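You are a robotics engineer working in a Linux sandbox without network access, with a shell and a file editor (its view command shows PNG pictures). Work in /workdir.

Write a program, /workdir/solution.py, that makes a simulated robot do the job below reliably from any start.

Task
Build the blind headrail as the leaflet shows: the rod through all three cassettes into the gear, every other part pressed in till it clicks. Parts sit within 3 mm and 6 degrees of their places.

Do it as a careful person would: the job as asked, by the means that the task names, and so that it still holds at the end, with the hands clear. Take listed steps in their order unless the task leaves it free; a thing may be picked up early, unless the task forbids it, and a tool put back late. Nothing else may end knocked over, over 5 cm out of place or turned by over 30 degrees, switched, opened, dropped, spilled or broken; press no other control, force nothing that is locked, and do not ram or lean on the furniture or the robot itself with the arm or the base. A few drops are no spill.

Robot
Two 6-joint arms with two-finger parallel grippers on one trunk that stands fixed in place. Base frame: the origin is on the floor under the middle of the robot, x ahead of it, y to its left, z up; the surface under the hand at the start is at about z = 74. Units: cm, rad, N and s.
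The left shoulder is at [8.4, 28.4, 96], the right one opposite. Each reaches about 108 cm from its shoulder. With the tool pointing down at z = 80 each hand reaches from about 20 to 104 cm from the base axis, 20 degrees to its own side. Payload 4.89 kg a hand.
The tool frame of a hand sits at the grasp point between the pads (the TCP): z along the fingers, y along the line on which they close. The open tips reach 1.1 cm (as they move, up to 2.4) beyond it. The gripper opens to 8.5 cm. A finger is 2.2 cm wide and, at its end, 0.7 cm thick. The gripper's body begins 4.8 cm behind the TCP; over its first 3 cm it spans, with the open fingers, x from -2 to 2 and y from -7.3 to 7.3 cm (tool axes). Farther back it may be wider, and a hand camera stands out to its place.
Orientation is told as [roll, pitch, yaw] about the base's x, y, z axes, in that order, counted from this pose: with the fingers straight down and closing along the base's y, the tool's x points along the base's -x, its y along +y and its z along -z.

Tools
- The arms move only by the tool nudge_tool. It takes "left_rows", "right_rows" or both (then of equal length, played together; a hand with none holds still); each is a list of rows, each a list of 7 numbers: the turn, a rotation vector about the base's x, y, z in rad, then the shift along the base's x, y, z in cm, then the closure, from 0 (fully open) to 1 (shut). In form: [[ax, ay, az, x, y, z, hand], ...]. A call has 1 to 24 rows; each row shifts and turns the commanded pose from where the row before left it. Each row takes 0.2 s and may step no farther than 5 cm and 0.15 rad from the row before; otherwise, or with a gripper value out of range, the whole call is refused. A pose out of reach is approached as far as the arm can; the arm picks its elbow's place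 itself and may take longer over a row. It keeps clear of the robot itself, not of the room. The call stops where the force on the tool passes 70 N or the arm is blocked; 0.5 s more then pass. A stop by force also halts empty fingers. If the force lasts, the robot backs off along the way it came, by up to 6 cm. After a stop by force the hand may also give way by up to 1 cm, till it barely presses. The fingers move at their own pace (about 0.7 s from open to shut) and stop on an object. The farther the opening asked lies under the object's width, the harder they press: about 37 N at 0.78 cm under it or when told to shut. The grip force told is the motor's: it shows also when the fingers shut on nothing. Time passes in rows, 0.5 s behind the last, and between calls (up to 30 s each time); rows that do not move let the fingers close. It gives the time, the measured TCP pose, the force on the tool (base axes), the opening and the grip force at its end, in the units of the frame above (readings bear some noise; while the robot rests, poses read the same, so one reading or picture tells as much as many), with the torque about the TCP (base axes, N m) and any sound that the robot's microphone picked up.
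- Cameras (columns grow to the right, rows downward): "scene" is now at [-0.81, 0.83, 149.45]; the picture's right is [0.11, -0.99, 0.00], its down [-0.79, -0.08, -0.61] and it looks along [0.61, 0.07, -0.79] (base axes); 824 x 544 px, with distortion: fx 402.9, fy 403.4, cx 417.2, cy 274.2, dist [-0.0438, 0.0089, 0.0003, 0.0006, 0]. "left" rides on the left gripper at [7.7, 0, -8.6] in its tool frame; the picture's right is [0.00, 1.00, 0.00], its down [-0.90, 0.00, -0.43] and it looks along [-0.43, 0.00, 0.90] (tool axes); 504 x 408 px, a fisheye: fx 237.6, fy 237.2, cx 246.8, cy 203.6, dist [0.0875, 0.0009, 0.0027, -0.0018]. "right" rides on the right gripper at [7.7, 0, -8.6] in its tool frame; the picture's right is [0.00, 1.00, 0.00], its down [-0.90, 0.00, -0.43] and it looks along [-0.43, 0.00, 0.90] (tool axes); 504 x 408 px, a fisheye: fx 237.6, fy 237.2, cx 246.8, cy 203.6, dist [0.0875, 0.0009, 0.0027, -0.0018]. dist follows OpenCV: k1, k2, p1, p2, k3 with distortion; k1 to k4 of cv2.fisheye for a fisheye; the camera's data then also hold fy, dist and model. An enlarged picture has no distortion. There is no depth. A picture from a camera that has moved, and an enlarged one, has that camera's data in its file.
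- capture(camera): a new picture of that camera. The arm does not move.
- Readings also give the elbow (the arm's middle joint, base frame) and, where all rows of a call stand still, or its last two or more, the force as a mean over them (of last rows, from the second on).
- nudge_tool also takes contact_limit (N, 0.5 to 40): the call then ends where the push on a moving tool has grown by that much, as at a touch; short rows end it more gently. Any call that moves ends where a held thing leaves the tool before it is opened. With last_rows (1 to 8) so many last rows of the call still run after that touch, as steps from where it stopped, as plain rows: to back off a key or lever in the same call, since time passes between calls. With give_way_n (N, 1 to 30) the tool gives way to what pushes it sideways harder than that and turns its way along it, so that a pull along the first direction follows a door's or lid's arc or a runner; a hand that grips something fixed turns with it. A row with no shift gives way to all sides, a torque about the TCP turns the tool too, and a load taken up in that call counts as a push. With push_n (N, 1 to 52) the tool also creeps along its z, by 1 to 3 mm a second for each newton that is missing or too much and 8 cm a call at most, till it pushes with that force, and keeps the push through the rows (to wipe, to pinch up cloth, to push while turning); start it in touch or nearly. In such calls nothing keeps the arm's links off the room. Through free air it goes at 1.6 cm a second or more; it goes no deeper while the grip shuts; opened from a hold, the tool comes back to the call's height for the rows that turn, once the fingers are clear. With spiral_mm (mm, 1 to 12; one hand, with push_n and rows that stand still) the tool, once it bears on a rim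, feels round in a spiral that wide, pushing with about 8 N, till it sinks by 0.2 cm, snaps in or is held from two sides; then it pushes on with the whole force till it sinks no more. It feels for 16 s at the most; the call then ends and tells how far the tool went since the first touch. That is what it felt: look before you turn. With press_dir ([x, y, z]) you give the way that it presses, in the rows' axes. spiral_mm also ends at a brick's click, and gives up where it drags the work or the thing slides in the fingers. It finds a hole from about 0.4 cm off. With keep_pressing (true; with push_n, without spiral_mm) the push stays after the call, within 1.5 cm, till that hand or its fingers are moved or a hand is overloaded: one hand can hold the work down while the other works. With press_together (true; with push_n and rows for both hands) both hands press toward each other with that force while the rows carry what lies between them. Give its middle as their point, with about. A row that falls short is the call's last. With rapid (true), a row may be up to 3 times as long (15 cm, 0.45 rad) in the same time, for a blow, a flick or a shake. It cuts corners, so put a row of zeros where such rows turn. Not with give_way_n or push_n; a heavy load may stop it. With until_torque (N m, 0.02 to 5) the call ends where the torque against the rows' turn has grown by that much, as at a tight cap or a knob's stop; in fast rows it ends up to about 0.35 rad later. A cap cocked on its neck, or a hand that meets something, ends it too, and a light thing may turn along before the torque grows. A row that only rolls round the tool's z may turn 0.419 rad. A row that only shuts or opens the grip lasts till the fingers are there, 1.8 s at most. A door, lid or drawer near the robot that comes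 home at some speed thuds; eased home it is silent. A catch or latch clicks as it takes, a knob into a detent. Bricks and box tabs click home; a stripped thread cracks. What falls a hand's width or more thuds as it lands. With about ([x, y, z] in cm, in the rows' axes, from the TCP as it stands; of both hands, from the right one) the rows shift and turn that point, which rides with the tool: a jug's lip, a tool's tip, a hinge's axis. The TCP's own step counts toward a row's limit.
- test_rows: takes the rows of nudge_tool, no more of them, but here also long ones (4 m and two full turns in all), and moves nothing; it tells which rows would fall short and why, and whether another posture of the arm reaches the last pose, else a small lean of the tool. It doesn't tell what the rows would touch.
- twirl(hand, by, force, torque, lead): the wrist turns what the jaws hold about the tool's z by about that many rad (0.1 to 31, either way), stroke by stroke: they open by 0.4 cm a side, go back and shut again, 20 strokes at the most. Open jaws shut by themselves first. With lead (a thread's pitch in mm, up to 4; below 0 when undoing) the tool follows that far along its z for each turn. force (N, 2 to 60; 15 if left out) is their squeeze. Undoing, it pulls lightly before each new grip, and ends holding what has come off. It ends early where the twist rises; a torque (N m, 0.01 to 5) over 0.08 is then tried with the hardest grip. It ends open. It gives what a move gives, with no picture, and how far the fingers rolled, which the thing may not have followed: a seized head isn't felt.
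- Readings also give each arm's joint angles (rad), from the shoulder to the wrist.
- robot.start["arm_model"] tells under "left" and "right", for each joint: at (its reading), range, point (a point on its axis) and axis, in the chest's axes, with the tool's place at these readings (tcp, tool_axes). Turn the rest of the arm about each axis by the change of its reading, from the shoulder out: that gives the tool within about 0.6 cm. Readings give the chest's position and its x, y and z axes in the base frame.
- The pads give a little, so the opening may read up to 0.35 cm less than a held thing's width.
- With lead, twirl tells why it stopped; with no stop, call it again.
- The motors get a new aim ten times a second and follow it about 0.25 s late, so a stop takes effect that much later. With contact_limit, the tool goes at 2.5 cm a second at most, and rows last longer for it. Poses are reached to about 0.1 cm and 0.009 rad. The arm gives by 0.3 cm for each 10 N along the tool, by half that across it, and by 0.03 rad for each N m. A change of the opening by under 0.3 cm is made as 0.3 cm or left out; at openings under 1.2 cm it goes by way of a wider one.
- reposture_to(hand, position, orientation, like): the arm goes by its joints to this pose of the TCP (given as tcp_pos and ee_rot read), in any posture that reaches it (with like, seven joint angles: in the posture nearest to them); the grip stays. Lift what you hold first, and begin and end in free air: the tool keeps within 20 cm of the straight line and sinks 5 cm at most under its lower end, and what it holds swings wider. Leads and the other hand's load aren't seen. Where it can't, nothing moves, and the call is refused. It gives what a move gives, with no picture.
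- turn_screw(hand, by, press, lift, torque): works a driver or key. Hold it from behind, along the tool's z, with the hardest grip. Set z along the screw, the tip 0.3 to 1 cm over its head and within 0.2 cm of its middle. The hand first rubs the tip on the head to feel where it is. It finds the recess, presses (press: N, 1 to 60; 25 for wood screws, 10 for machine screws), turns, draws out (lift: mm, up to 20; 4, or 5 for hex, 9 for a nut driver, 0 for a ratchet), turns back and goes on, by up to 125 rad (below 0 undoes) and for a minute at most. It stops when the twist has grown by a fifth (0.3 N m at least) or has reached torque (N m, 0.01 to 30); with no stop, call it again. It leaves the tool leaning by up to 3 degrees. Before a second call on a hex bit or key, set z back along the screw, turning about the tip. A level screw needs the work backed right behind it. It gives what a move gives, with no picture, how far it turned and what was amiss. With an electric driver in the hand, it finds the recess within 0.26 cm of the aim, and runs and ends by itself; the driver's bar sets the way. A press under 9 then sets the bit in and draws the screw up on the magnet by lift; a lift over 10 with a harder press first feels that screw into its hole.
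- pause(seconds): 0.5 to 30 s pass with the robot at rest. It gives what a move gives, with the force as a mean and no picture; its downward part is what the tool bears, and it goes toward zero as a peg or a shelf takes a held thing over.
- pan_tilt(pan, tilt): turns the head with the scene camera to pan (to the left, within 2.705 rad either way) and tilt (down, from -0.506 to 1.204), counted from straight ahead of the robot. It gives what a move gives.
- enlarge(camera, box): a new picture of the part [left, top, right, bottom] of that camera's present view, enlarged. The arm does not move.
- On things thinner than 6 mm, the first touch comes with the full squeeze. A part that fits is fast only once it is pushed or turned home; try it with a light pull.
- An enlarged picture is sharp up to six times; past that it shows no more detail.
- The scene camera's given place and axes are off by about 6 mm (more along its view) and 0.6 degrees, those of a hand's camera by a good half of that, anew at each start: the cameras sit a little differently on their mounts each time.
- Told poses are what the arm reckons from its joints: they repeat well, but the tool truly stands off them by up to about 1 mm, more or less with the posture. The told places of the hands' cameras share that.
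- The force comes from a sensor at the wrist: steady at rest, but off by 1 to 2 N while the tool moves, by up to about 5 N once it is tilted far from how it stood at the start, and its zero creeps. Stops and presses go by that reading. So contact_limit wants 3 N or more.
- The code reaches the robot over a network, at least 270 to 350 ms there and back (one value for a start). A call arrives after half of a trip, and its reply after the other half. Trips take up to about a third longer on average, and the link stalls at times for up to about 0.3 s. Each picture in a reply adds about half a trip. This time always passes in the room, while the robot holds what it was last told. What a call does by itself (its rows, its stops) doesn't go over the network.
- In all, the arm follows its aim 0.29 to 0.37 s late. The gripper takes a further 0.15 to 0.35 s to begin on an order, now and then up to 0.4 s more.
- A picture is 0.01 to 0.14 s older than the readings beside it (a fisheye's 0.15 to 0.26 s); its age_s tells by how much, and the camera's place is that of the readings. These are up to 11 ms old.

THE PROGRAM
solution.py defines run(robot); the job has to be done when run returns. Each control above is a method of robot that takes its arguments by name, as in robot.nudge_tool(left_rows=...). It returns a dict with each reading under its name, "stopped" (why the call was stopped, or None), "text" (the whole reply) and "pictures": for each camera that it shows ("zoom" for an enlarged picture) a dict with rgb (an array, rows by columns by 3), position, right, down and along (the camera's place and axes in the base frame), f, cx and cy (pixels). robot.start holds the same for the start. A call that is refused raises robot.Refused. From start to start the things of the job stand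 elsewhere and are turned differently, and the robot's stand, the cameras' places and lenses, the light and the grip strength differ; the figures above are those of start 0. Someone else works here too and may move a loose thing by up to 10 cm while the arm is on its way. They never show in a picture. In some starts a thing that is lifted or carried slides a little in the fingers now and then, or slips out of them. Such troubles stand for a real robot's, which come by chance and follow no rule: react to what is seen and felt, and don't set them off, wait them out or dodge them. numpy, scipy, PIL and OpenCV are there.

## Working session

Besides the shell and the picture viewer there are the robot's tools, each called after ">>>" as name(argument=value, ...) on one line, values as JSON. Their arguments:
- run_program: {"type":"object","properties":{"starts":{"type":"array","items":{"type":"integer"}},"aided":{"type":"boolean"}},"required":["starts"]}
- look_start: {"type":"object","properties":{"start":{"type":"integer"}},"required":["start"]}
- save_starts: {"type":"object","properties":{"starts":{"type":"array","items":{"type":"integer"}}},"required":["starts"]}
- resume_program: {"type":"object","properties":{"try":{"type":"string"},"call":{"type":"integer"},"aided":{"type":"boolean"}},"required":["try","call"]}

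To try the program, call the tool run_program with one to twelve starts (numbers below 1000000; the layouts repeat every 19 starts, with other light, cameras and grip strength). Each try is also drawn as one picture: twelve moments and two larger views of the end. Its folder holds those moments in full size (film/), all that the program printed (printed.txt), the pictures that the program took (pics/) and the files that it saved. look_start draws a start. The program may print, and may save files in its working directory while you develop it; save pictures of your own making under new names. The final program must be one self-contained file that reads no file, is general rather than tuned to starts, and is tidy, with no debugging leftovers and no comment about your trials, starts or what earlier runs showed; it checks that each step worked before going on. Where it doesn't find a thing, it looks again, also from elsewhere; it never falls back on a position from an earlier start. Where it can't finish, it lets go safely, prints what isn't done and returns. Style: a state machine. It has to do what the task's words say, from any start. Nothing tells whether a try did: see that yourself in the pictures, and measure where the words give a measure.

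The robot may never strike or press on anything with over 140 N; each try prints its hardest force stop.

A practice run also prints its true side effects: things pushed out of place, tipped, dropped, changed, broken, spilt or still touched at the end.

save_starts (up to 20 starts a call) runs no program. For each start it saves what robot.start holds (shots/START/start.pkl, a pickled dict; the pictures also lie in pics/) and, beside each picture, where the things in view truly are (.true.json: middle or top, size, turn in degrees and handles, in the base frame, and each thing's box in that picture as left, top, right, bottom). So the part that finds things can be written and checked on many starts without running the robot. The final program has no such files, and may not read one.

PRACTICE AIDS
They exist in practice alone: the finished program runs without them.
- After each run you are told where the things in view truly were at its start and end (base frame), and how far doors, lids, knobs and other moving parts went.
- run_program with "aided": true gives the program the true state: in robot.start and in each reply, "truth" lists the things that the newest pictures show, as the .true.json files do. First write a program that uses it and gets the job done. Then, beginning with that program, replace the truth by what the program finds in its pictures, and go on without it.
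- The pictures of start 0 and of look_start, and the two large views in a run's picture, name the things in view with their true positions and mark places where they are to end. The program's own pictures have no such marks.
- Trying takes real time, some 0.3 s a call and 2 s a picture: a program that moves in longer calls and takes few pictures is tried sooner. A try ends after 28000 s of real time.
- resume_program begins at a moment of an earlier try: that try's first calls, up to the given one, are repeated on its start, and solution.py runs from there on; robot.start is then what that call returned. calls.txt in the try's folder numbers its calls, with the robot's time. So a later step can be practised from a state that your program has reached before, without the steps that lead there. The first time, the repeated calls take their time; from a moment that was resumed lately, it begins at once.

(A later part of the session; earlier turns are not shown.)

```bash
cd /workdir && cat src/a_geom.py src/b_shape.py exp/logger.py exp/full.py tr.py ed.py dev.py
```

```text
import enum
import functools
import itertools
from dataclasses import dataclass, field

import cv2
import numpy as np
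from scipy.optimize import least_squares
from scipy.spatial.transform import Rotation

# ----------------------------------------------------------------------------------------------
# Geometry. A pose is a 4 x 4 matrix; lengths are in cm.
# ----------------------------------------------------------------------------------------------

X, Y, Z = np.eye(3)


def pose(R=None, p=None):
    T = np.eye(4)
    if R is not None:
        T[:3, :3] = R
    if p is not None:
        T[:3, 3] = p
    return T


def rot(axis, degrees):
    return Rotation.from_rotvec(np.asarray(axis, float) * np.radians(degrees)).as_matrix()


def rotvec(R):
    return Rotation.from_matrix(R[:3, :3]).as_rotvec()


def twist(v):
    """The pose for a shift v[:3] and a rotation vector v[3:]."""
    return pose(cv2.Rodrigues(np.array(v[3:6], float))[0], v[:3])


def inv(T):
    return pose(T[:3, :3].T, -T[:3, :3].T @ T[:3, 3])


def apply(T, points):
    return np.asarray(points, float) @ T[:3, :3].T + T[:3, 3]


def shifted(T, d):
    return pose(T[:3, :3], T[:3, 3] + d)


def turned(T, axis, degrees):
    """The pose turned about its own origin; the axis is given in the outer frame."""
    return pose(rot(axis, degrees) @ T[:3, :3], T[:3, 3])


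def distance(A, B):
    return float(np.linalg.norm(A[:3, 3] - B[:3, 3]))


def unit(v):
    v = np.asarray(v, float)
    return v / np.maximum(np.linalg.norm(v, axis=-1, keepdims=True), 1e-9)


def angle(a, b):
    """The angle between two directions, in degrees."""
    return float(np.degrees(np.arccos(np.clip(unit(a) @ unit(b), -1, 1))))


def heading(v):
    return float(np.degrees(np.arctan2(v[1], v[0])))


def turn_between(A, B):
    """The angle between two orientations, in degrees."""
    return float(np.degrees(np.linalg.norm(rotvec(A[:3, :3].T @ B[:3, :3]))))


def aligning(a, b):
    """The least rotation that takes direction a to direction b."""
    return rot(unit(np.cross(a, b)), angle(a, b))


def nearest_axis(v):
    k = np.abs(v).argmax()
    return np.eye(3)[k] * np.sign(v[k])


def standing_on(up):
    """A rotation that makes a thing's own direction up point upward."""
    return aligning(up, Z) if up @ Z > -0.9 else rot(X, 180)


def cube(half):
    return np.full(3, -half), np.full(3, half)


def corners(box):
    return np.array(list(itertools.product(*zip(*box))), float)


def box_distance(points, T, box):
    """The signed distance of points from a box (low corner, high corner) at pose T."""
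    low, high = np.asarray(box, float)
    q = np.abs(apply(inv(T), points) - (low + high) / 2) - (high - low) / 2
    return np.linalg.norm(np.maximum(q, 0), axis=-1) + np.minimum(q.max(-1), 0)


def hidden_by(eye, points, boxes, shrink=0.03):
    """Which points are hidden from the eye by one of the boxes (all in one frame)."""
    hidden = np.zeros(len(points), bool)
    ray = points - eye
    ray = np.where(np.abs(ray) < 1e-9, 1e-9, ray)
    for low, high in boxes:
        a = (np.add(low, shrink) - eye) / ray
        b = (np.subtract(high, shrink) - eye) / ray
        enter, leave = np.minimum(a, b).max(1), np.maximum(a, b).min(1)
        hidden |= (enter < leave) & (enter < 1) & (leave > 0)
    return hidden


# ----------------------------------------------------------------------------------------------
# Shapes: solid boxes, and points along the edges and marks that a camera can see.
# ----------------------------------------------------------------------------------------------

class Shape:
    """Each edge point has a tangent, the normals of its two faces and a rounding radius."""

    def __init__(self, spacing=0.2):
        self.spacing = spacing
        self.solid, self.boxes = [], []
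        self.samples = np.zeros((0, 13))

    def add(self, points, tangents, face_a, face_b, radius=0.0):
        n = len(points)
        columns = [np.broadcast_to(c, (n, 3)) for c in (points, tangents, face_a, face_b)]
        self.samples = np.vstack([self.samples, np.hstack(columns + [np.full((n, 1), radius)])])

    def line(self, a, b, face_a, face_b=None, radius=0.0):
        a, b = np.array(a, float), np.array(b, float)
        n = max(1, round(np.linalg.norm(b - a) / self.spacing))
        points = a + (np.arange(n)[:, None] + 0.5) / n * (b - a)
        self.add(points, unit(b - a), face_a, face_a if face_b is None else face_b, radius)

    def box(self, low, high, radius=0.0, edges=True):
        self.solid.append((low, high))
        self.boxes.append((np.add(low, radius), np.subtract(high, radius)))
        span = np.array(self.boxes[-1])
        for along in range(3 if edges else 0):
            j, k = (along + 1) % 3, (along + 2) % 3
            for side_j, side_k in itertools.product((0, 1), repeat=2):
                a, b = span.copy()
                a[j] = b[j] = span[side_j, j]
                a[k] = b[k] = span[side_k, k]
                self.line(a, b, np.eye(3)[j] * (2 * side_j - 1), np.eye(3)[k] * (2 * side_k - 1),
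                          radius)

    def circle(self, centre, normal, radius, count):
        u = np.roll(normal, 1)
        v = np.cross(normal, u)
        t = np.linspace(0, 2 * np.pi, count, False)[:, None]
        self.add(centre + radius * (np.cos(t) * u + np.sin(t) * v),
                 np.cos(t) * v - np.sin(t) * u, normal, normal)

    def rectangle(self, centre, normal, half_u, half_v):
        ring = [np.add(centre, a * np.array(half_u) + b * np.array(half_v))
                for a, b in ((1, 1), (1, -1), (-1, -1), (-1, 1))]
        for a, b in zip(ring, ring[1:] + ring[:1]):
            self.line(a, b, normal)

    def joined(self, other, offset):
        """This shape with another one fixed to it."""
        shape = Shape(self.spacing)
        shape.samples = np.vstack([self.samples, other.samples + np.pad(offset, (0, 10))])
        shape.boxes = self.boxes + [np.add(box, offset) for box in other.boxes]
        return shape

    def crosswise(self):
        """Only those edges that tell the shape's place along its x."""
        shape = Shape(self.spacing)
        shape.samples, shape.boxes = self.samples[np.abs(self.samples[:, 3]) < 0.7], self.boxes
        return shape

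    def seen_from(self, eye):
        """The edge points and tangents that show from a point in the shape's frame."""
        points, tangents, face_a, face_b, radius = np.split(self.samples, [3, 6, 9, 12], axis=1)
        sight = unit(eye - points)
        a, b = (sight * face_a).sum(1), (sight * face_b).sum(1)
        shows = np.where(radius[:, 0] > 0, a * b < 0, np.maximum(a, b) > 0.12)
        shows &= np.abs((sight * tangents).sum(1)) < 0.97
        outward = unit(np.cross(tangents, sight))
        outward *= np.sign((outward * (face_a + face_b)).sum(1, keepdims=True))
        points = (points + radius * outward)[shows]
        free = ~hidden_by(eye, points, self.boxes)
        return points[free], tangents[shows][free]



import pickle as _pk, time as _time, io as _io, os as _os, builtins as _bi
np.set_printoptions(precision=3,suppress=True,linewidth=200)
_L=open('out.txt','w')
def log(*a): _L.write(' '.join(map(str,a))+'\n');_L.flush()
def print(*a): log('PRINT',*a);_bi.print(*a)
class Logged:
    """dev only: records calls"""
    def __init__(s,r,n=0):
        s.r=r;s.start=r.start;s.Refused=r.Refused;s.n=n;s.truth={};s.note(r.start);s.time=0
    def note(s,rep):
        if rep.get('truth'): s.truth=rep['truth']
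    def __getattr__(s,name):
        if name.startswith('__'): raise AttributeError(name)
        def call(**kw):
            try: rep=getattr(s.r,name)(**kw)
            except s.r.Refused as e:
                s.n+=1;log('   REFUSED',name,e);raise
            s.n+=1;s.note(rep);s.time=rep.get('time',s.time)
            for p in rep.get('pictures',{}).values(): p['n']=s.n
            extra=[l[:90] for l in rep['text'].split('\n') if not l.startswith(('left_','right_','time','chest','head','left joints','right joints','stopped in'))]
            if name=='nudge_tool':
                h='left' if 'left_rows' in kw else 'right';st=rep['stopped'] or ''
                st='CONTACT' if 'as much as was asked' in st else st[:160]
                log(f'   [{s.n}] t={rep.get("time")}',h[0],len(kw[h+'_rows']),kw.get('contact_limit',''),rep[h+'_tcp_pos'],rep[h+'_ee_rot'],'F',rep[h+'_wrist_force'],'w',rep[h+'_grip_width'],st,extra or '')
            elif name=='test_rows':
                if 'would fall short' in rep['text']: log(f'   [{s.n}] test',rep['text'][:160].replace('\n',' '))
            else: log(f'   [{s.n}]',name,kw.get('camera',''),extra if name not in('enlarge','capture') else '')
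            return rep
        return call
# dev harness: traces, checkpoints
_SHARED={'GEAR':GEAR,'CASSETTE':CASSETTE,'PLUG':PLUG,'CLIP':CLIP,'ROD':ROD,'CHANNEL':CHANNEL,'BOARD':BOARD,'LEAFLET':LEAFLET,**{k.name:k.shape for k in KINDS}}
_CLS={c.__name__:c for c in (Job,Arm,Head,Bench,Part,Grasp,Shape,Linkage)}
def _freeze(o,memo):
    for k,v in _SHARED.items():
        if o is v: return ('@shared',k)
    if isinstance(o,Logged): return ('@robot',)
    if isinstance(o,View): return ('@view',o.n,o.told,o.pose,o.f,o.centre,[(T,[np.array(b) for b in bx]) for T,bx in o.blinds],getattr(o,'tool',None))
    if type(o).__name__ in _CLS:
        if id(o) in memo: return ('@ref',id(o))
        memo.add(id(o));return ('@obj',type(o).__name__,id(o),{k:_freeze(v,memo) for k,v in o.__dict__.items()})
    if isinstance(o,(list,tuple)): return ('@seq',isinstance(o,list),[_freeze(v,memo) for v in o])
    if isinstance(o,dict): return {k:(np.zeros(np.shape(v)[:2]+(0,)) if k=='rgb' else _freeze(v,memo)) for k,v in o.items()}
    if isinstance(o,enum.Enum): return o.name
    return o
def _thaw(o,memo,robot,load=None):
    t=lambda v:_thaw(v,memo,robot,load)
    if isinstance(o,dict): return {k:t(v) for k,v in o.items()}
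    if isinstance(o,tuple):
        if o[0]=='@shared': return _SHARED[o[1]]
        if o[0]=='@robot': return robot
        if o[0]=='@ref': return memo[o[1]]
        if o[0]=='@view': return load(o)
        if o[0]=='@seq': return (list if o[1] else tuple)(t(v) for v in o[2])
        x=memo[o[2]]=object.__new__(_CLS[o[1]]);x.__dict__.update(t(o[3]));return x
    return o
def _pp(T):
    return 'None' if T is None else '%s x%s z%s'%(np.round(T[:3,3],2),np.round(T[:3,0],2),np.round(T[:3,2],2))
PATCH=None
def run(robot,resume=None):
    resume=RESUME
    ck=None
    if resume:
        f=open('/workdir/runs/%s/ck.pkl'%resume[0],'rb')
        while ck is None or ck[0]!=resume[1]: ck=_pk.load(f)
    R=Logged(robot,resume[1] if resume else 0)
    trace=open('trace.pkl','wb');cks=open('ck.pkl','wb');G=globals()
    init=View.__init__
    def vinit(s,picture,*a,**k): init(s,picture,*a,**k);s.n=picture.get('n')
    View.__init__=vinit
    def near(T,name):
        c=[t for t in R.truth if name in t['name']]
        if not c or T is None: return ''
        t=min(c,key=lambda t:np.linalg.norm(T[:3,3]-t['centre']));return 'TRUE d=%s yaw %s tilt %s'%(np.round(T[:3,3]-t['centre'],2),t['yaw'],t['tilt'])
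    def nm(shape): return next((k.name for k in KINDS if k.shape is shape),'rod' if shape is ROD else 'channel')
    depth=[0]
    def wrap(name,say):
        f=G[name]
        def g(*a,**k):
            fa=_freeze(a,set()) if not depth[0] else None
            depth[0]+=1;t0=_time.process_time()
            try: r=f(*a,**k)
            finally: depth[0]-=1
            if not depth[0]:
                _pk.dump((R.n,name,fa,_freeze(r,set()),R.truth),trace);trace.flush()
                log('  >',name,'%.1fs'%(_time.process_time()-t0),say(r,*a))
            return r
        G[name]=g
    wrap('find_held',lambda r,v,s,T:'%s sup %.2f moved %s %.1fdeg %s'%(nm(s),support([v],s,r),np.round(v.tool[:3,:3].T@(r-T)[:3,3],2),turn_between(r,T),near(r,nm(s))))
    wrap('find_again',lambda r,v,s,T,*a:'%s sup %.2f moved %s %.1fdeg %s'%(nm(s),support([v],s,r),np.round((r-T)[:3,3],2),turn_between(r,T),near(r,nm(s))))
    wrap('find_rail',lambda r,v,s,T:'None' if r is None else 'sup %.2f marks %.2f moved %s %.2fdeg %s'%(support([v],s,r),support([v],s.crosswise(),r),np.round((r-T)[:3,3],2),heading(r[:3,0])-heading(T[:3,0]),near(shifted(r,1.7*Z),'channel')))
    wrap('find_near',lambda r,v,k,*a:'%s %s'%(k.name,[round(support([v],k.shape,T),2) for T in r[:4]]))
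    wrap('way_up',lambda r,V,k,T:'%s sure %.0f sup %.2f %s %s'%(k.name,r[1],support(V,k.shape,r[0]),_pp(r[0]),near(r[0],k.name)))
    wrap('find_parts',lambda r,*a:[(p.kind.name,round(p.score,2),near(p.pose,p.kind.name)[5:28]) for p in r[:10]])
    wrap('find_rod',lambda r,*a:near(r,'rod'))
    wrap('find_held_rod',lambda r,o,s,T:'sup %.2f %.2f moved %s %s %s'%(support([o],ROD,r),support([s],ROD,r),np.round((r-T)[:3,3],2),np.round(np.degrees(rotvec(r@inv(T))),2),near(r,'rod')))
    wrap('slide_rod',lambda r,V,T,*a:'%s %s'%(np.round((r-T)[:3,3],2),near(r,'rod')))
    wrap('floor_darkness',lambda r,*a:r)
    wrap('adjust',lambda r,V,th,*a:'cor %s %s sup %s %s'%(r[0][:3,3],np.degrees(rotvec(r[0])),[round(support([v],th[-1][0],r[1][-1]),2) for v in V],near(shifted(r[1][-1],1.7*Z),'channel')))
    t00=_time.time()
    def state_wrap(st):
        f=getattr(Job,st.name.lower())
        def g(job):
            _pk.dump((R.n,st.name,_freeze(job,set())),cks);cks.flush()
            log('==',st.name,'call',R.n,'t',R.time,'real %d'%(_time.time()-t00),name_of(job.steps[0][0]) if job.steps else '',_pp(job.part.pose) if job.part else '')
            if STOP and STOP(job,st): return State.DONE
            r=f(job)
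            return r
        setattr(Job,st.name.lower(),g)
    ms=Job.measure_seating
    def ms2(job):
        r=ms(job);c=[t for t in R.truth if 'channel' in t['name']];p=[t for t in R.truth if job.part.kind.name in t['name']]
        tr=''
        if c and p:
            C=pose(rot(Z,c[0]['yaw']),np.subtract(c[0]['centre'],(0,0,1.7)));q=[apply(inv(C@job.seat()[0]),t['centre']) for t in p];k=int(np.argmin(np.linalg.norm(q,axis=1)));tr='%s tilt %s'%(np.round(q[k],2),p[k]['tilt'])
        log('  > seating',np.round(r[:3,3],2),np.round(np.degrees(rotvec(r)),1),'clicked',job.arm.clicked,'TRUE',tr);return r
    Job.measure_seating=ms2
    for st in State:
        if st is not State.DONE: state_wrap(st)
    if PATCH: PATCH()
    if ck:
        job=_thaw(ck[2],{},R);job.run(State[ck[1]])
    else: Job(R).run()
    log('END real %d'%(_time.time()-t00),'t',R.time,'calls',R.n)
# dev: load traces.  tr(run) -> list of (n,name,args,result,truth) with views rebuilt
exec(open('/workdir/dev.py').read())
import pickle as _pk
class Logged: pass
exec(open('/workdir/exp/thaw.py').read())
def picfile(run,n):
    d='/workdir/runs/%s'%run
    if run not in _PICS:
        ns=[int(l.split(']')[0][4:]) for l in open(d+'/out.txt') if l.startswith('   [') and '] enlarge' in l]
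        fs=sorted(glob.glob(d+'/pics/*zoom.png'),key=lambda f:int(os.path.basename(f).split('_')[0]))
        _PICS[run]=dict(zip(ns[::-1],fs[::-1]))
    return _PICS[run][n]
_PICS={}
def loader(run):
    def load(o):
        _,n,told,P,f,c,bl,tool=o
        pic=dict(rgb=cv2.imread(picfile(run,n))[...,::-1].copy(),right=told[:3,0],down=told[:3,1],along=told[:3,2],position=told[:3,3],f=f,cx=c[0]+.5,cy=c[1]+.5)
        v=View(pic,np.eye(4),bl);v.pose=P;v.tool=tool;v.n=n;return v
    return load
def raw(run,name='trace.pkl'):
    f=open('/workdir/runs/%s/%s'%(run,name),'rb')
    while True:
        try: yield _pk.load(f)
        except (EOFError,_pk.UnpicklingError): return
def tr(run,name=None,n=None):
    for k,nm,a,r,t in raw(run):
        if (name is None or nm==name) and (n is None or k==n):
            yield k,nm,_thaw(a,{},None,loader(run)),_thaw(r,{},None,loader(run)),t
def ck(run,n,state=None):
    for k,s,j in raw(run,'ck.pkl'):
        if k==n and state in (None,s): return _thaw(j,{},None)
def bright(rgb,g=0.7): return ((np.asarray(rgb,np.float32)/255)**g*255).astype(np.uint8)
def zoomed(v,s,poses,size=600,half=3.,g=.55):
    uv=v.project(poses[0][:3,3]).astype(int);h=int(half*v.scale(poses[0][:3,3]));z=size/(2*h)
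    im=cv2.resize(cv2.getRectSubPix(bright(v.rgb,g),(2*h,2*h),tuple(map(float,uv))),(size,size),interpolation=cv2.INTER_CUBIC)
    for T,c in zip(poses,((0,255,0),(255,255,0),(0,255,255))):
        for u in v.edges(s,T)[1]: cv2.circle(im,tuple(int(16*c) for c in ((u-uv)*z+size/2-.5)),18,c,-1,cv2.LINE_AA,4)
    return im
def kind_of(s): return min(KINDS,key=lambda k:abs(np.subtract(k.shape.solid[0],s.solid[0])).sum())
def sub(f,a,b,n=1):
    f='/workdir/src/'+f;s=open(f).read();assert s.count(a)>=1,(f,a);assert n==0 or s.count(a)==1,('many',a);open(f,'w').write(s.replace(a,b))
def block(f,start,end,new):
    f='/workdir/src/'+f;s=open(f).read();assert s.count(start)==1,start;a=s.index(start);b=s.index(end,a+1) if end else len(s);open(f,'w').write(s[:a]+new+s[b:])
import glob,pickle,json,os
_src=''.join(open(f).read() for f in sorted(glob.glob('/workdir/src/[a-y]_*.py')))
exec(compile(_src,'src','exec'))
np.set_printoptions(precision=3,suppress=True,linewidth=170)
def draw(view,items,gain=None):
    im=view.rgb.astype(np.float32)
    if gain is None: gain=min(3,110/max(im.mean(),1))
    im=np.clip(im*gain,0,255).astype(np.uint8).copy()
    for k,(shape,T) in enumerate(items):
        _,uv,_=view.edges(shape,T)
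        for u in uv: cv2.circle(im,(int(round(u[0]*16)),int(round(u[1]*16))),14,[(255,0,0),(0,255,0),(255,255,0),(255,0,255)][k%4],-1,cv2.LINE_AA,4)
    return im
def show(ims,cols=3,path='/tmp/a.png',scale=1):
    if scale!=1: ims=[cv2.resize(i,None,fx=scale,fy=scale,interpolation=cv2.INTER_AREA) for i in ims]
    h=max(i.shape[0] for i in ims);w=max(i.shape[1] for i in ims);cols=min(cols,len(ims))
    M=np.zeros((h*((len(ims)+cols-1)//cols),w*cols,3),np.uint8)
    for k,i in enumerate(ims):
        if i.ndim==2: i=np.dstack([i]*3)
        M[k//cols*h:k//cols*h+i.shape[0],k%cols*w:k%cols*w+i.shape[1]]=i
    cv2.imwrite(path,M[...,::-1])
def fitdims(V,build,q,T,sig,n=4,reach=(.2,.15,.1,.06)):
    """joint fit of dims and pose; shape must keep its sample count"""
    q0=np.array(q,float);q=q0.copy()
    for it in range(n):
        s=build(q);T=refine(V,s,T,[.3,.3,.3,.1,.1,.1],reaches=(reach[it],)*2)
        ms=[match(v,s,T,reach[it]) for v in V];ms=[m for m in ms if m]
        base=s.samples[:,:3]
        idx=[]
        for m in ms:
            i=np.array([np.argmin(np.abs(np.linalg.norm(base-p,axis=1)-s.samples[:,12])) for p in m.points]);idx.append((i,m.points-base[i]))
        def res(x):
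            S=build(x[6:],s).samples[:,:3];r=[]
            for m,(i,o) in zip(ms,idx):
                m.points=S[i]+o;r.append(m.misses(T@twist(x[:6]))*np.sqrt(m.weights))
            return np.concatenate(r+[(x[6:]-q0)/sig])
        r=least_squares(res,np.r_[np.zeros(6),q],loss='cauchy',x_scale=.05);q=r.x[6:];T=T@twist(r.x[:6])
        print(q,np.median(np.abs(r.fun)))
    return q,T
class FixShape(Shape):
    def line(self,a,b,fa,fb=None,radius=0.):
        a,b=np.array(a,float),np.array(b,float);n=14
        self.add(a+(np.arange(n)[:,None]+.5)/n*(b-a),unit(b-a),fa,fa if fb is None else fb,radius)
    def circle(self,c,n,r):
        sp=self.spacing;self.spacing=6.3*r/30;Shape.circle(self,c,n,r);self.spacing=sp
```

```bash
cd /workdir && cat /tmp/t5.py; ls runs | tail -30; grep -v '^   \[' runs/019_start1/out.txt | cut -c1-170 | head -70
```

```text
exec(open('/workdir/tr.py').read())
import sys
def true(t,name,T): return min((x for x in t if name in x['name']),key=lambda c:np.linalg.norm(c['centre']-T[:3,3]))
for k,nm,(v,s,T),r,t in tr('019_start1','find_held'):
    kd=kind_of(s)
    if kd is not CLIP: continue
    tt=true(t,'clip',r);R=find_held(v,kd.shape,T)
    print(k,'sc %.0f'%v.scale(r[:3,3]),'old',r[:3,3]-tt['centre'],'new',R[:3,3]-tt['centre'],'tilt %.1f -> %.1f true %s'%(angle(r[:3,2],Z),angle(R[:3,2],Z),tt['tilt']),'sup %.2f'%support([v],kd.shape,R))
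for k,nm,a,r,t in tr('019_start1','find_again'):
    if kind_of(a[1]) is CLIP:
        tt=true(t,'clip',r);R=find_again(a[0],CLIP.shape,*a[2:]);print(k,'old',r[:3,3]-tt['centre'],'new',R[:3,3]-tt['centre'],'tilt %.1f -> %.1f true %s'%(angle(r[:3,2],Z),angle(R[:3,2],Z),tt['tilt']),'sup %.2f'%support([a[0]],CLIP.shape,R))
for k,nm,a,r,t in tr('019_start1','way_up'):
    if a[1] is CLIP:
        r=r[0];tt=true(t,'clip',r);R=refine(a[0],CLIP.shape,r,LOOSE,(.2,.12,.08));print(k,'old',r[:3,3]-tt['centre'],'new',R[:3,3]-tt['centre'],'tilt %.1f -> %.1f true %s'%(angle(r[:3,2],Z),angle(R[:3,2],Z),tt['tilt']),'sup %.2f'%support(a[0],CLIP.shape,R))
006_start1
007_start1
008_start17
009_start0
009_start2
009_start3
009_start4
009_start5
009_start6
009_start7
009_start8
009_start9
010_start1
010_start10
010_start11
010_start12
010_start13
010_start14
010_start15
010_start16
010_start18
011_start1
012_start1
013_start1
014_start1
015_start1
016_start1
017_start1
018_start1
019_start1
== INSERT call 458 t 0 real 0 plug [ 77.19 -26.22  76.14] x[ 0.5  -0.87 -0.  ] z[-0. -0.  1.]
  > find_held 0.1s plug sup 0.80 moved [ 0.06  0.04 -0.06] 0.6deg TRUE d=[ 0.06  0.04 -0.01] yaw 89.0 tilt 0
  > find_rail 0.2s sup 0.88 marks 0.81 moved [-0.03  0.04 -0.02] 0.03deg TRUE d=[ 0.05 -0.   -0.02] yaw -90.0 tilt 0
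  > find_held 0.1s plug sup 0.87 moved [-0.05  0.01  0.06] 0.3deg TRUE d=[ 0.06  0.01 -0.07] yaw 89.0 tilt 1
  > find_rail 0.2s sup 0.87 marks 0.71 moved [ 0.   -0.01 -0.02] 0.02deg TRUE d=[ 0.05 -0.01 -0.02] yaw -90.0 tilt 0
== LOWER call 467 t 925.9 real 22 plug [56.26 -8.79 81.03] x[0.01 1.   0.  ] z[ 0. -0.  1.]
== PRESS call 477 t 943.6 real 42 plug [56.27 -8.76 78.33] x[0.01 1.   0.  ] z[ 0. -0.  1.]
  > find_rail 0.2s sup 0.87 marks 0.75 moved [-0.03  0.    0.05] -0.14deg TRUE d=[ 0.12 -0.    0.05] yaw -90.0 tilt 0
  > find_held 0.1s plug sup 0.84 moved [ 0.02 -0.01 -1.11] 0.1deg TRUE d=[0.02 0.11 0.1 ] yaw 89.0 tilt 1
  > seating [-0.01 -0.01  1.11] [ 0.   0.1 -0. ] clicked False TRUE [ 0.1  -0.1   1.05] tilt 1
  > find_rail 0.2s sup 0.88 marks 0.74 moved [-0.01 -0.   -0.  ] -0.01deg TRUE d=[ 0.11 -0.   -0.  ] yaw -90.0 tilt 0
  > find_held 0.1s plug sup 0.84 moved [ 0.03 -0.01 -0.2 ] 1.0deg TRUE d=[0.   0.13 0.16] yaw 89.0 tilt 0
  > seating [-0.03 -0.01  0.2 ] [ 0.1 -1.  -0. ] clicked True TRUE [ 0.1  -0.1   0.05] tilt 0
== SURVEY call 491 t 967.4 real 70 clip 
== CHOOSE call 500 t 972.6 real 79 clip 
== INSPECT call 500 t 972.6 real 79 clip [69.94  5.53 75.13] x[-0.05  1.   -0.  ] z[0.23 0.01 0.97]
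  > find_near 0.4s clip [0.8, 0.8, 0.6, 0.58]
  > way_up 0.0s clip sure inf sup 0.80 [69.9   5.45 75.1 ] x[-0.04  1.    0.01] z[0.24 0.   0.97] TRUE d=[ 0.   -0.15 -0.1 ] yaw -87.0 tilt 13
  > find_near 0.4s clip [0.72, 0.72, 0.62, 0.48]
  > way_up 0.0s clip sure inf sup 0.63 [69.84  5.5  75.17] x[-0.03  1.    0.02] z[ 0.24 -0.01  0.97] TRUE d=[-0.06 -0.1  -0.03] yaw -87.0 tilt 13
== PICK call 506 t 987.5 real 87 clip [69.84  5.5  75.17] x[-0.03  1.    0.02] z[ 0.24 -0.01  0.97]
  > find_again 0.0s clip sup 0.79 moved [-0.06  0.01 -0.12] 1.3deg TRUE d=[-0.12 -0.09 -0.15] yaw -87.0 tilt 13
== SET_DOWN call 514 t 1007.1 real 100 clip [69.78  5.51 75.05] x[-0.02  1.    0.04] z[ 0.24 -0.03  0.97]
  > find_held 0.1s clip sup 0.84 moved [-0.04 -0.03  0.08] 1.4deg TRUE d=[ 0.06 -0.08 -0.24] yaw 0.0 tilt 2
== CHOOSE call 522 t 1023.0 real 116 clip [67.31  5.93 75.7 ] x[-1.  0.  0.] z[0. 0. 1.]
== PICK call 522 t 1023.0 real 116 clip [67.31  5.93 75.7 ] x[-1.  0.  0.] z[0. 0. 1.]
  > find_again 0.1s clip sup 0.62 moved [-0.14  0.02 -0.05] 1.1deg TRUE d=[-0.03 -0.05 -0.05] yaw 0.0 tilt 0
== INSERT call 530 t 1037.3 real 128 clip [67.17  5.95 75.65] x[-1.   -0.01  0.02] z[ 0.02 -0.    1.  ]
  > find_held 0.1s clip sup 0.80 moved [-0.15 -0.02  0.23] 3.7deg TRUE d=[-0.09  0.06 -0.27] yaw 89.0 tilt 1
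  > find_rail 0.3s sup 0.85 marks 0.63 moved [-0.13  0.01  0.01] 0.21deg TRUE d=[-0.02  0.01  0.01] yaw -90.0 tilt 0
  > find_held 0.1s clip sup 0.82 moved [-0.05  0.03  0.01] 1.4deg TRUE d=[-0.03  0.18 -0.29] yaw 90.0 tilt 5
  > find_rail 0.3s sup 0.85 marks 0.71 moved [0.01 0.   0.03] -0.05deg TRUE d=[-0.01  0.01  0.03] yaw -90.0 tilt 0
== LOWER call 538 t 1052.1 real 145 clip [56.27 13.78 79.81] x[-0.01 -1.   -0.02] z[-0.   -0.02  1.  ]
== PRESS call 541 t 1060.1 real 153 clip [56.32 13.8  77.5 ] x[-0.01 -1.   -0.  ] z[ 0. -0.  1.]
  > find_rail 0.3s sup 0.85 marks 0.70 moved [ 0.   -0.27  0.05] -0.04deg TRUE d=[-0.11  0.04  0.05] yaw -90.0 tilt 0
  > find_held 0.1s clip sup 0.84 moved [-0.26 -0.01  0.4 ] 7.0deg TRUE d=[-0.04  0.32 -0.49] yaw 90.0 tilt 0
  > seating [-0.28  0.01 -0.38] [0. 7. 0.] clicked False TRUE [0.   0.   0.15] tilt 0
  > find_rail 0.3s sup 0.83 marks 0.65 moved [ 0.03 -0.05  0.05] -0.02deg TRUE d=[-0.08 -0.01  0.04] yaw -90.0 tilt 0
  > find_held 0.1s clip sup 0.88 moved [-0.45  0.01  0.88] 7.6deg TRUE d=[-0.03  0.44 -0.89] yaw 90.0 tilt 0
  > seating [-0.45 -0.01 -0.88] [0.  7.6 0. ] clicked True TRUE [0.   0.   0.05] tilt 0
== SURVEY call 555 t 1084.2 real 179 clip 
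== CHOOSE call 564 t 1089.1 real 188 clip 
== INSPECT call 564 t 1089.1 real 188 clip [43.   23.46 75.23] x[0.97 0.22 0.12] z[-0.13  0.03  0.99]
  > find_near 0.2s clip [0.67]
  > way_up 0.0s clip sure inf sup 0.67 [42.65 23.39 75.51] x[ 0.97  0.24 -0.02] z[0.02 0.01 1.  ] TRUE d=[ 0.05  0.09 -0.19] yaw 14.0 tilt 0
  > find_near 0.2s clip [0.88, 0.62, 0.62, 0.59]
  > way_up 0.0s clip sure inf sup 0.68 [42.57 23.26 75.59] x[0.97 0.23 0.04] z[-0.03 -0.03  1.  ] TRUE d=[-0.03 -0.04 -0.11] yaw 14.0 tilt 0
== PICK call 571 t 1106.1 real 197 clip [42.57 23.26 75.59] x[0.97 0.23 0.04] z[-0.03 -0.03  1.  ]
  > find_again 0.0s clip sup 0.64 moved [-0.03  0.04 -0.09] 1.0deg TRUE d=[-0.05 -0.   -0.2 ] yaw 14.0 tilt 0
== INSERT call 578 t 1120.6 real 207 clip [42.55 23.3  75.5 ] x[0.97 0.23 0.05] z[-0.05 -0.03  1.  ]
  > find_held 0.1s clip sup 0.82 moved [ 0.03 -0.03 -0.07] 2.6deg TRUE d=[-0.07 -0.03 -0.09] yaw 90.0 tilt 3
  > find_rail 0.3s sup 0.79 marks 0.47 moved [-0.01  0.03  0.03] 0.04deg TRUE d=[-0.09  0.02  0.02] yaw -90.0 tilt 0
  > find_held 0.1s clip sup 0.69 moved [-0.05  0.01  0.03] 2.9deg TRUE d=[-0.05 -0.05 -0.07] yaw 90.0 tilt 6
  > find_rail 0.3s sup 0.66 marks 0.45 moved [ 0.03 -0.48  0.04] -0.01deg TRUE d=[-0.06 -0.46  0.04] yaw -90.0 tilt 0
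== LOWER call 586 t 1135.7 real 223 clip [56.35  2.35 79.83] x[ 0.01  1.   -0.05] z[-0.01  0.05  1.  ]
== PRESS call 589 t 1143.3 real 229 clip [56.31  1.8  77.54] x[ 0.01  1.   -0.  ] z[0. 0. 1.]
  > find_rail 0.3s sup 0.70 marks 0.50 moved [0.   0.49 0.04] 0.16deg TRUE d=[-0.05  0.03  0.04] yaw -90.0 tilt 0
  > find_held 0.1s clip sup 0.84 moved [-0.79  0.01  0.45] 10.6deg TRUE d=[-0.08 -0.36 -0.57] yaw 89.0 tilt 6
  > seating [ 0.79  0.01 -0.46] [ -0.1 -10.6  -0. ] clicked False TRUE [0.4  0.   0.15] tilt 6
  > find_rail 0.3s sup 0.66 marks 0.39 moved [-0.07 -0.44  0.02] -0.24deg TRUE d=[-0.03 -0.41  0.02] yaw -91.0 tilt 0
  > find_held 0.1s clip sup 0.80 moved [-0.23  0.01  0.36] 2.3deg TRUE d=[-0.08 -0.23 -0.49] yaw 89.0 tilt 6
  > seating [ 0.23  0.01 -0.36] [ 0.  -2.3 -0. ] clicked False TRUE [0.4  0.1  0.15] tilt 6
  > find_rail 0.3s sup 0.72 marks 0.50 moved [-0.04  0.43  0.03] -0.12deg TRUE d=[-0.06  0.02  0.03] yaw -91.0 tilt 0
  > find_held 0.1s clip sup 0.75 moved [-0.65 -0.05  0.45] 6.9deg TRUE d=[-0.1  -0.43 -0.67] yaw 89.0 tilt 2
  > seating [ 0.65 -0.05 -0.45] [-0.  -6.9 -0. ] clicked False TRUE [0.2  0.   0.25] tilt 2
== REGRIP call 628 t 1211.1 real 309 clip [56.1   1.67 77.03] x[-0.01 -0.99  0.12] z[0.   0.12 0.99]
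== INSERT call 632 t 1222.0 real 317 clip [56.1   1.67 77.03] x[-0.01 -0.99  0.12] z[0.   0.12 0.99]
  > find_held 0.1s clip sup 0.81 moved [ 0.26 -0.03 -0.48] 7.2deg TRUE d=[-0.12 -0.1  -0.16] yaw 89.0 tilt 4
  > find_rail 0.3s sup 0.79 marks 0.52 moved [-0.02  0.04  0.03] -0.03deg TRUE d=[-0.08  0.07  0.03] yaw -91.0 tilt 0
  > find_held 0.1s clip sup 0.75 moved [-0.02  0.02  0.01] 1.9deg TRUE d=[ 0.02 -0.14 -0.19] yaw 89.0 tilt 4
```

```bash
cd /workdir && python3 /tmp/t5.py; tail -30 solution.py; nproc; free -g
```

```text
518 sc 66 old [ 0.058 -0.076 -0.244] new [-0.011 -0.076 -0.118] tilt 1.3 -> 2.7 true 2 sup 0.85
533 sc 28 old [-0.09   0.059 -0.271] new [-0.099  0.079 -0.265] tilt 3.8 -> 2.0 true 1 sup 0.82
535 sc 26 old [-0.034  0.181 -0.289] new [-0.041  0.13  -0.201] tilt 1.3 -> 2.7 true 5 sup 0.81
542 sc 23 old [-0.041  0.32  -0.487] new [-0.071  0.263 -0.28 ] tilt 7.0 -> 10.6 true 0 sup 0.83
555 sc 23 old [-0.029  0.438 -0.887] new [-0.033  0.24  -0.47 ] tilt 7.6 -> 8.0 true 0 sup 0.85
581 sc 29 old [-0.073 -0.026 -0.094] new [-0.074  0.073  0.056] tilt 2.7 -> 1.9 true 3 sup 0.81
583 sc 26 old [-0.046 -0.05  -0.066] new [-0.052  0.011  0.034] tilt 3.0 -> 4.6 true 6 sup 0.71
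590 sc 23 old [-0.085 -0.357 -0.569] new [-0.081 -0.107 -0.081] tilt 10.6 -> 9.7 true 6 sup 0.78
609 sc 23 old [-0.075 -0.234 -0.492] new [-0.076 -0.03  -0.053] tilt 2.3 -> 6.5 true 6 sup 0.81
628 sc 23 old [-0.096 -0.426 -0.666] new [-0.099 -0.21  -0.212] tilt 6.9 -> 7.4 true 2 sup 0.75
635 sc 30 old [-0.115 -0.101 -0.162] new [-0.112 -0.066 -0.102] tilt 7.1 -> 5.4 true 4 sup 0.85
637 sc 27 old [ 0.015 -0.137 -0.188] new [ 0.007 -0.08  -0.113] tilt 2.1 -> 3.5 true 4 sup 0.74
644 sc 23 old [-0.073 -0.107 -0.155] new [-0.041 -0.019  0.013] tilt 0.7 -> 2.0 true 0 sup 0.70
655 sc 24 old [-0.049 -0.052 -0.155] new [-0.018  0.067  0.112] tilt 1.0 -> 0.4 true 0 sup 0.78
510 old [-0.12  -0.092 -0.149] new [-0.078 -0.028  0.005] tilt 14.2 -> 13.9 true 13 sup 0.80
526 old [-0.026 -0.047 -0.048] new [-0.001 -0.082 -0.033] tilt 1.0 -> 1.1 true 0 sup 0.85
574 old [-0.055 -0.003 -0.205] new [-0.054 -0.02  -0.137] tilt 3.2 -> 0.7 true 0 sup 0.73
503 old [ 0.    -0.148 -0.098] new [-0.12  -0.045  0.068] tilt 13.7 -> 13.1 true 13 sup 0.84
506 old [-0.062 -0.1   -0.032] new [-0.103 -0.061  0.044] tilt 14.0 -> 13.0 true 13 sup 0.81
567 old [ 0.052  0.088 -0.194] new [-0.041 -0.076  0.005] tilt 1.2 -> 0.3 true 0 sup 0.70
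571 old [-0.029 -0.044 -0.114] new [-0.007 -0.003 -0.053] tilt 2.4 -> 0.8 true 0 sup 0.81
        f=getattr(Job,st.name.lower())
        def g(job):
            _pk.dump((R.n,st.name,_freeze(job,set())),cks);cks.flush()
            log('==',st.name,'call',R.n,'t',R.time,'real %d'%(_time.time()-t00),name_of(job.steps[0][0]) if job.steps else '',_pp(job.part.pose) if job.part else '')
            if STOP and STOP(job,st): return State.DONE
            r=f(job)
            return r
        setattr(Job,st.name.lower(),g)
    ms=Job.measure_seating
    def ms2(job):
        r=ms(job);c=[t for t in R.truth if 'channel' in t['name']];p=[t for t in R.truth if job.part.kind.name in t['name']]
        tr=''
        if c and p:
            C=pose(rot(Z,c[0]['yaw']),np.subtract(c[0]['centre'],(0,0,1.7)));q=[apply(inv(C@job.seat()[0]),t['centre']) for t in p];k=int(np.argmin(np.linalg.norm(q,axis=1)));tr='%s tilt %s'%(np.round(q[k],2),p[k]['tilt'])
        log('  > seating',np.round(r[:3,3],2),np.round(np.degrees(rotvec(r)),1),'clicked',job.arm.clicked,'TRUE',tr);return r
    Job.measure_seating=ms2
    for st in State:
        if st is not State.DONE: state_wrap(st)
    if PATCH: PATCH()
    if ck:
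        job=_thaw(ck[2],{},R);job.run(State[ck[1]])
    else: Job(R).run()
    log('END real %d'%(_time.time()-t00),'t',R.time,'calls',R.n)
RESUME=('016_start1',458)
STOP=lambda job,st: job.troubles>2
def PATCH():
    p=Arm.press;n=[0]
    def q(s,lowest,most):
        n[0]+=1;return p(s,lowest,11.5 if n[0]==1 else most)
    Arm.press=q
2
               total        used        free      shared  buff/cache   available
Mem:               3           0           3           0           0           3
Swap:              0           0           0
```

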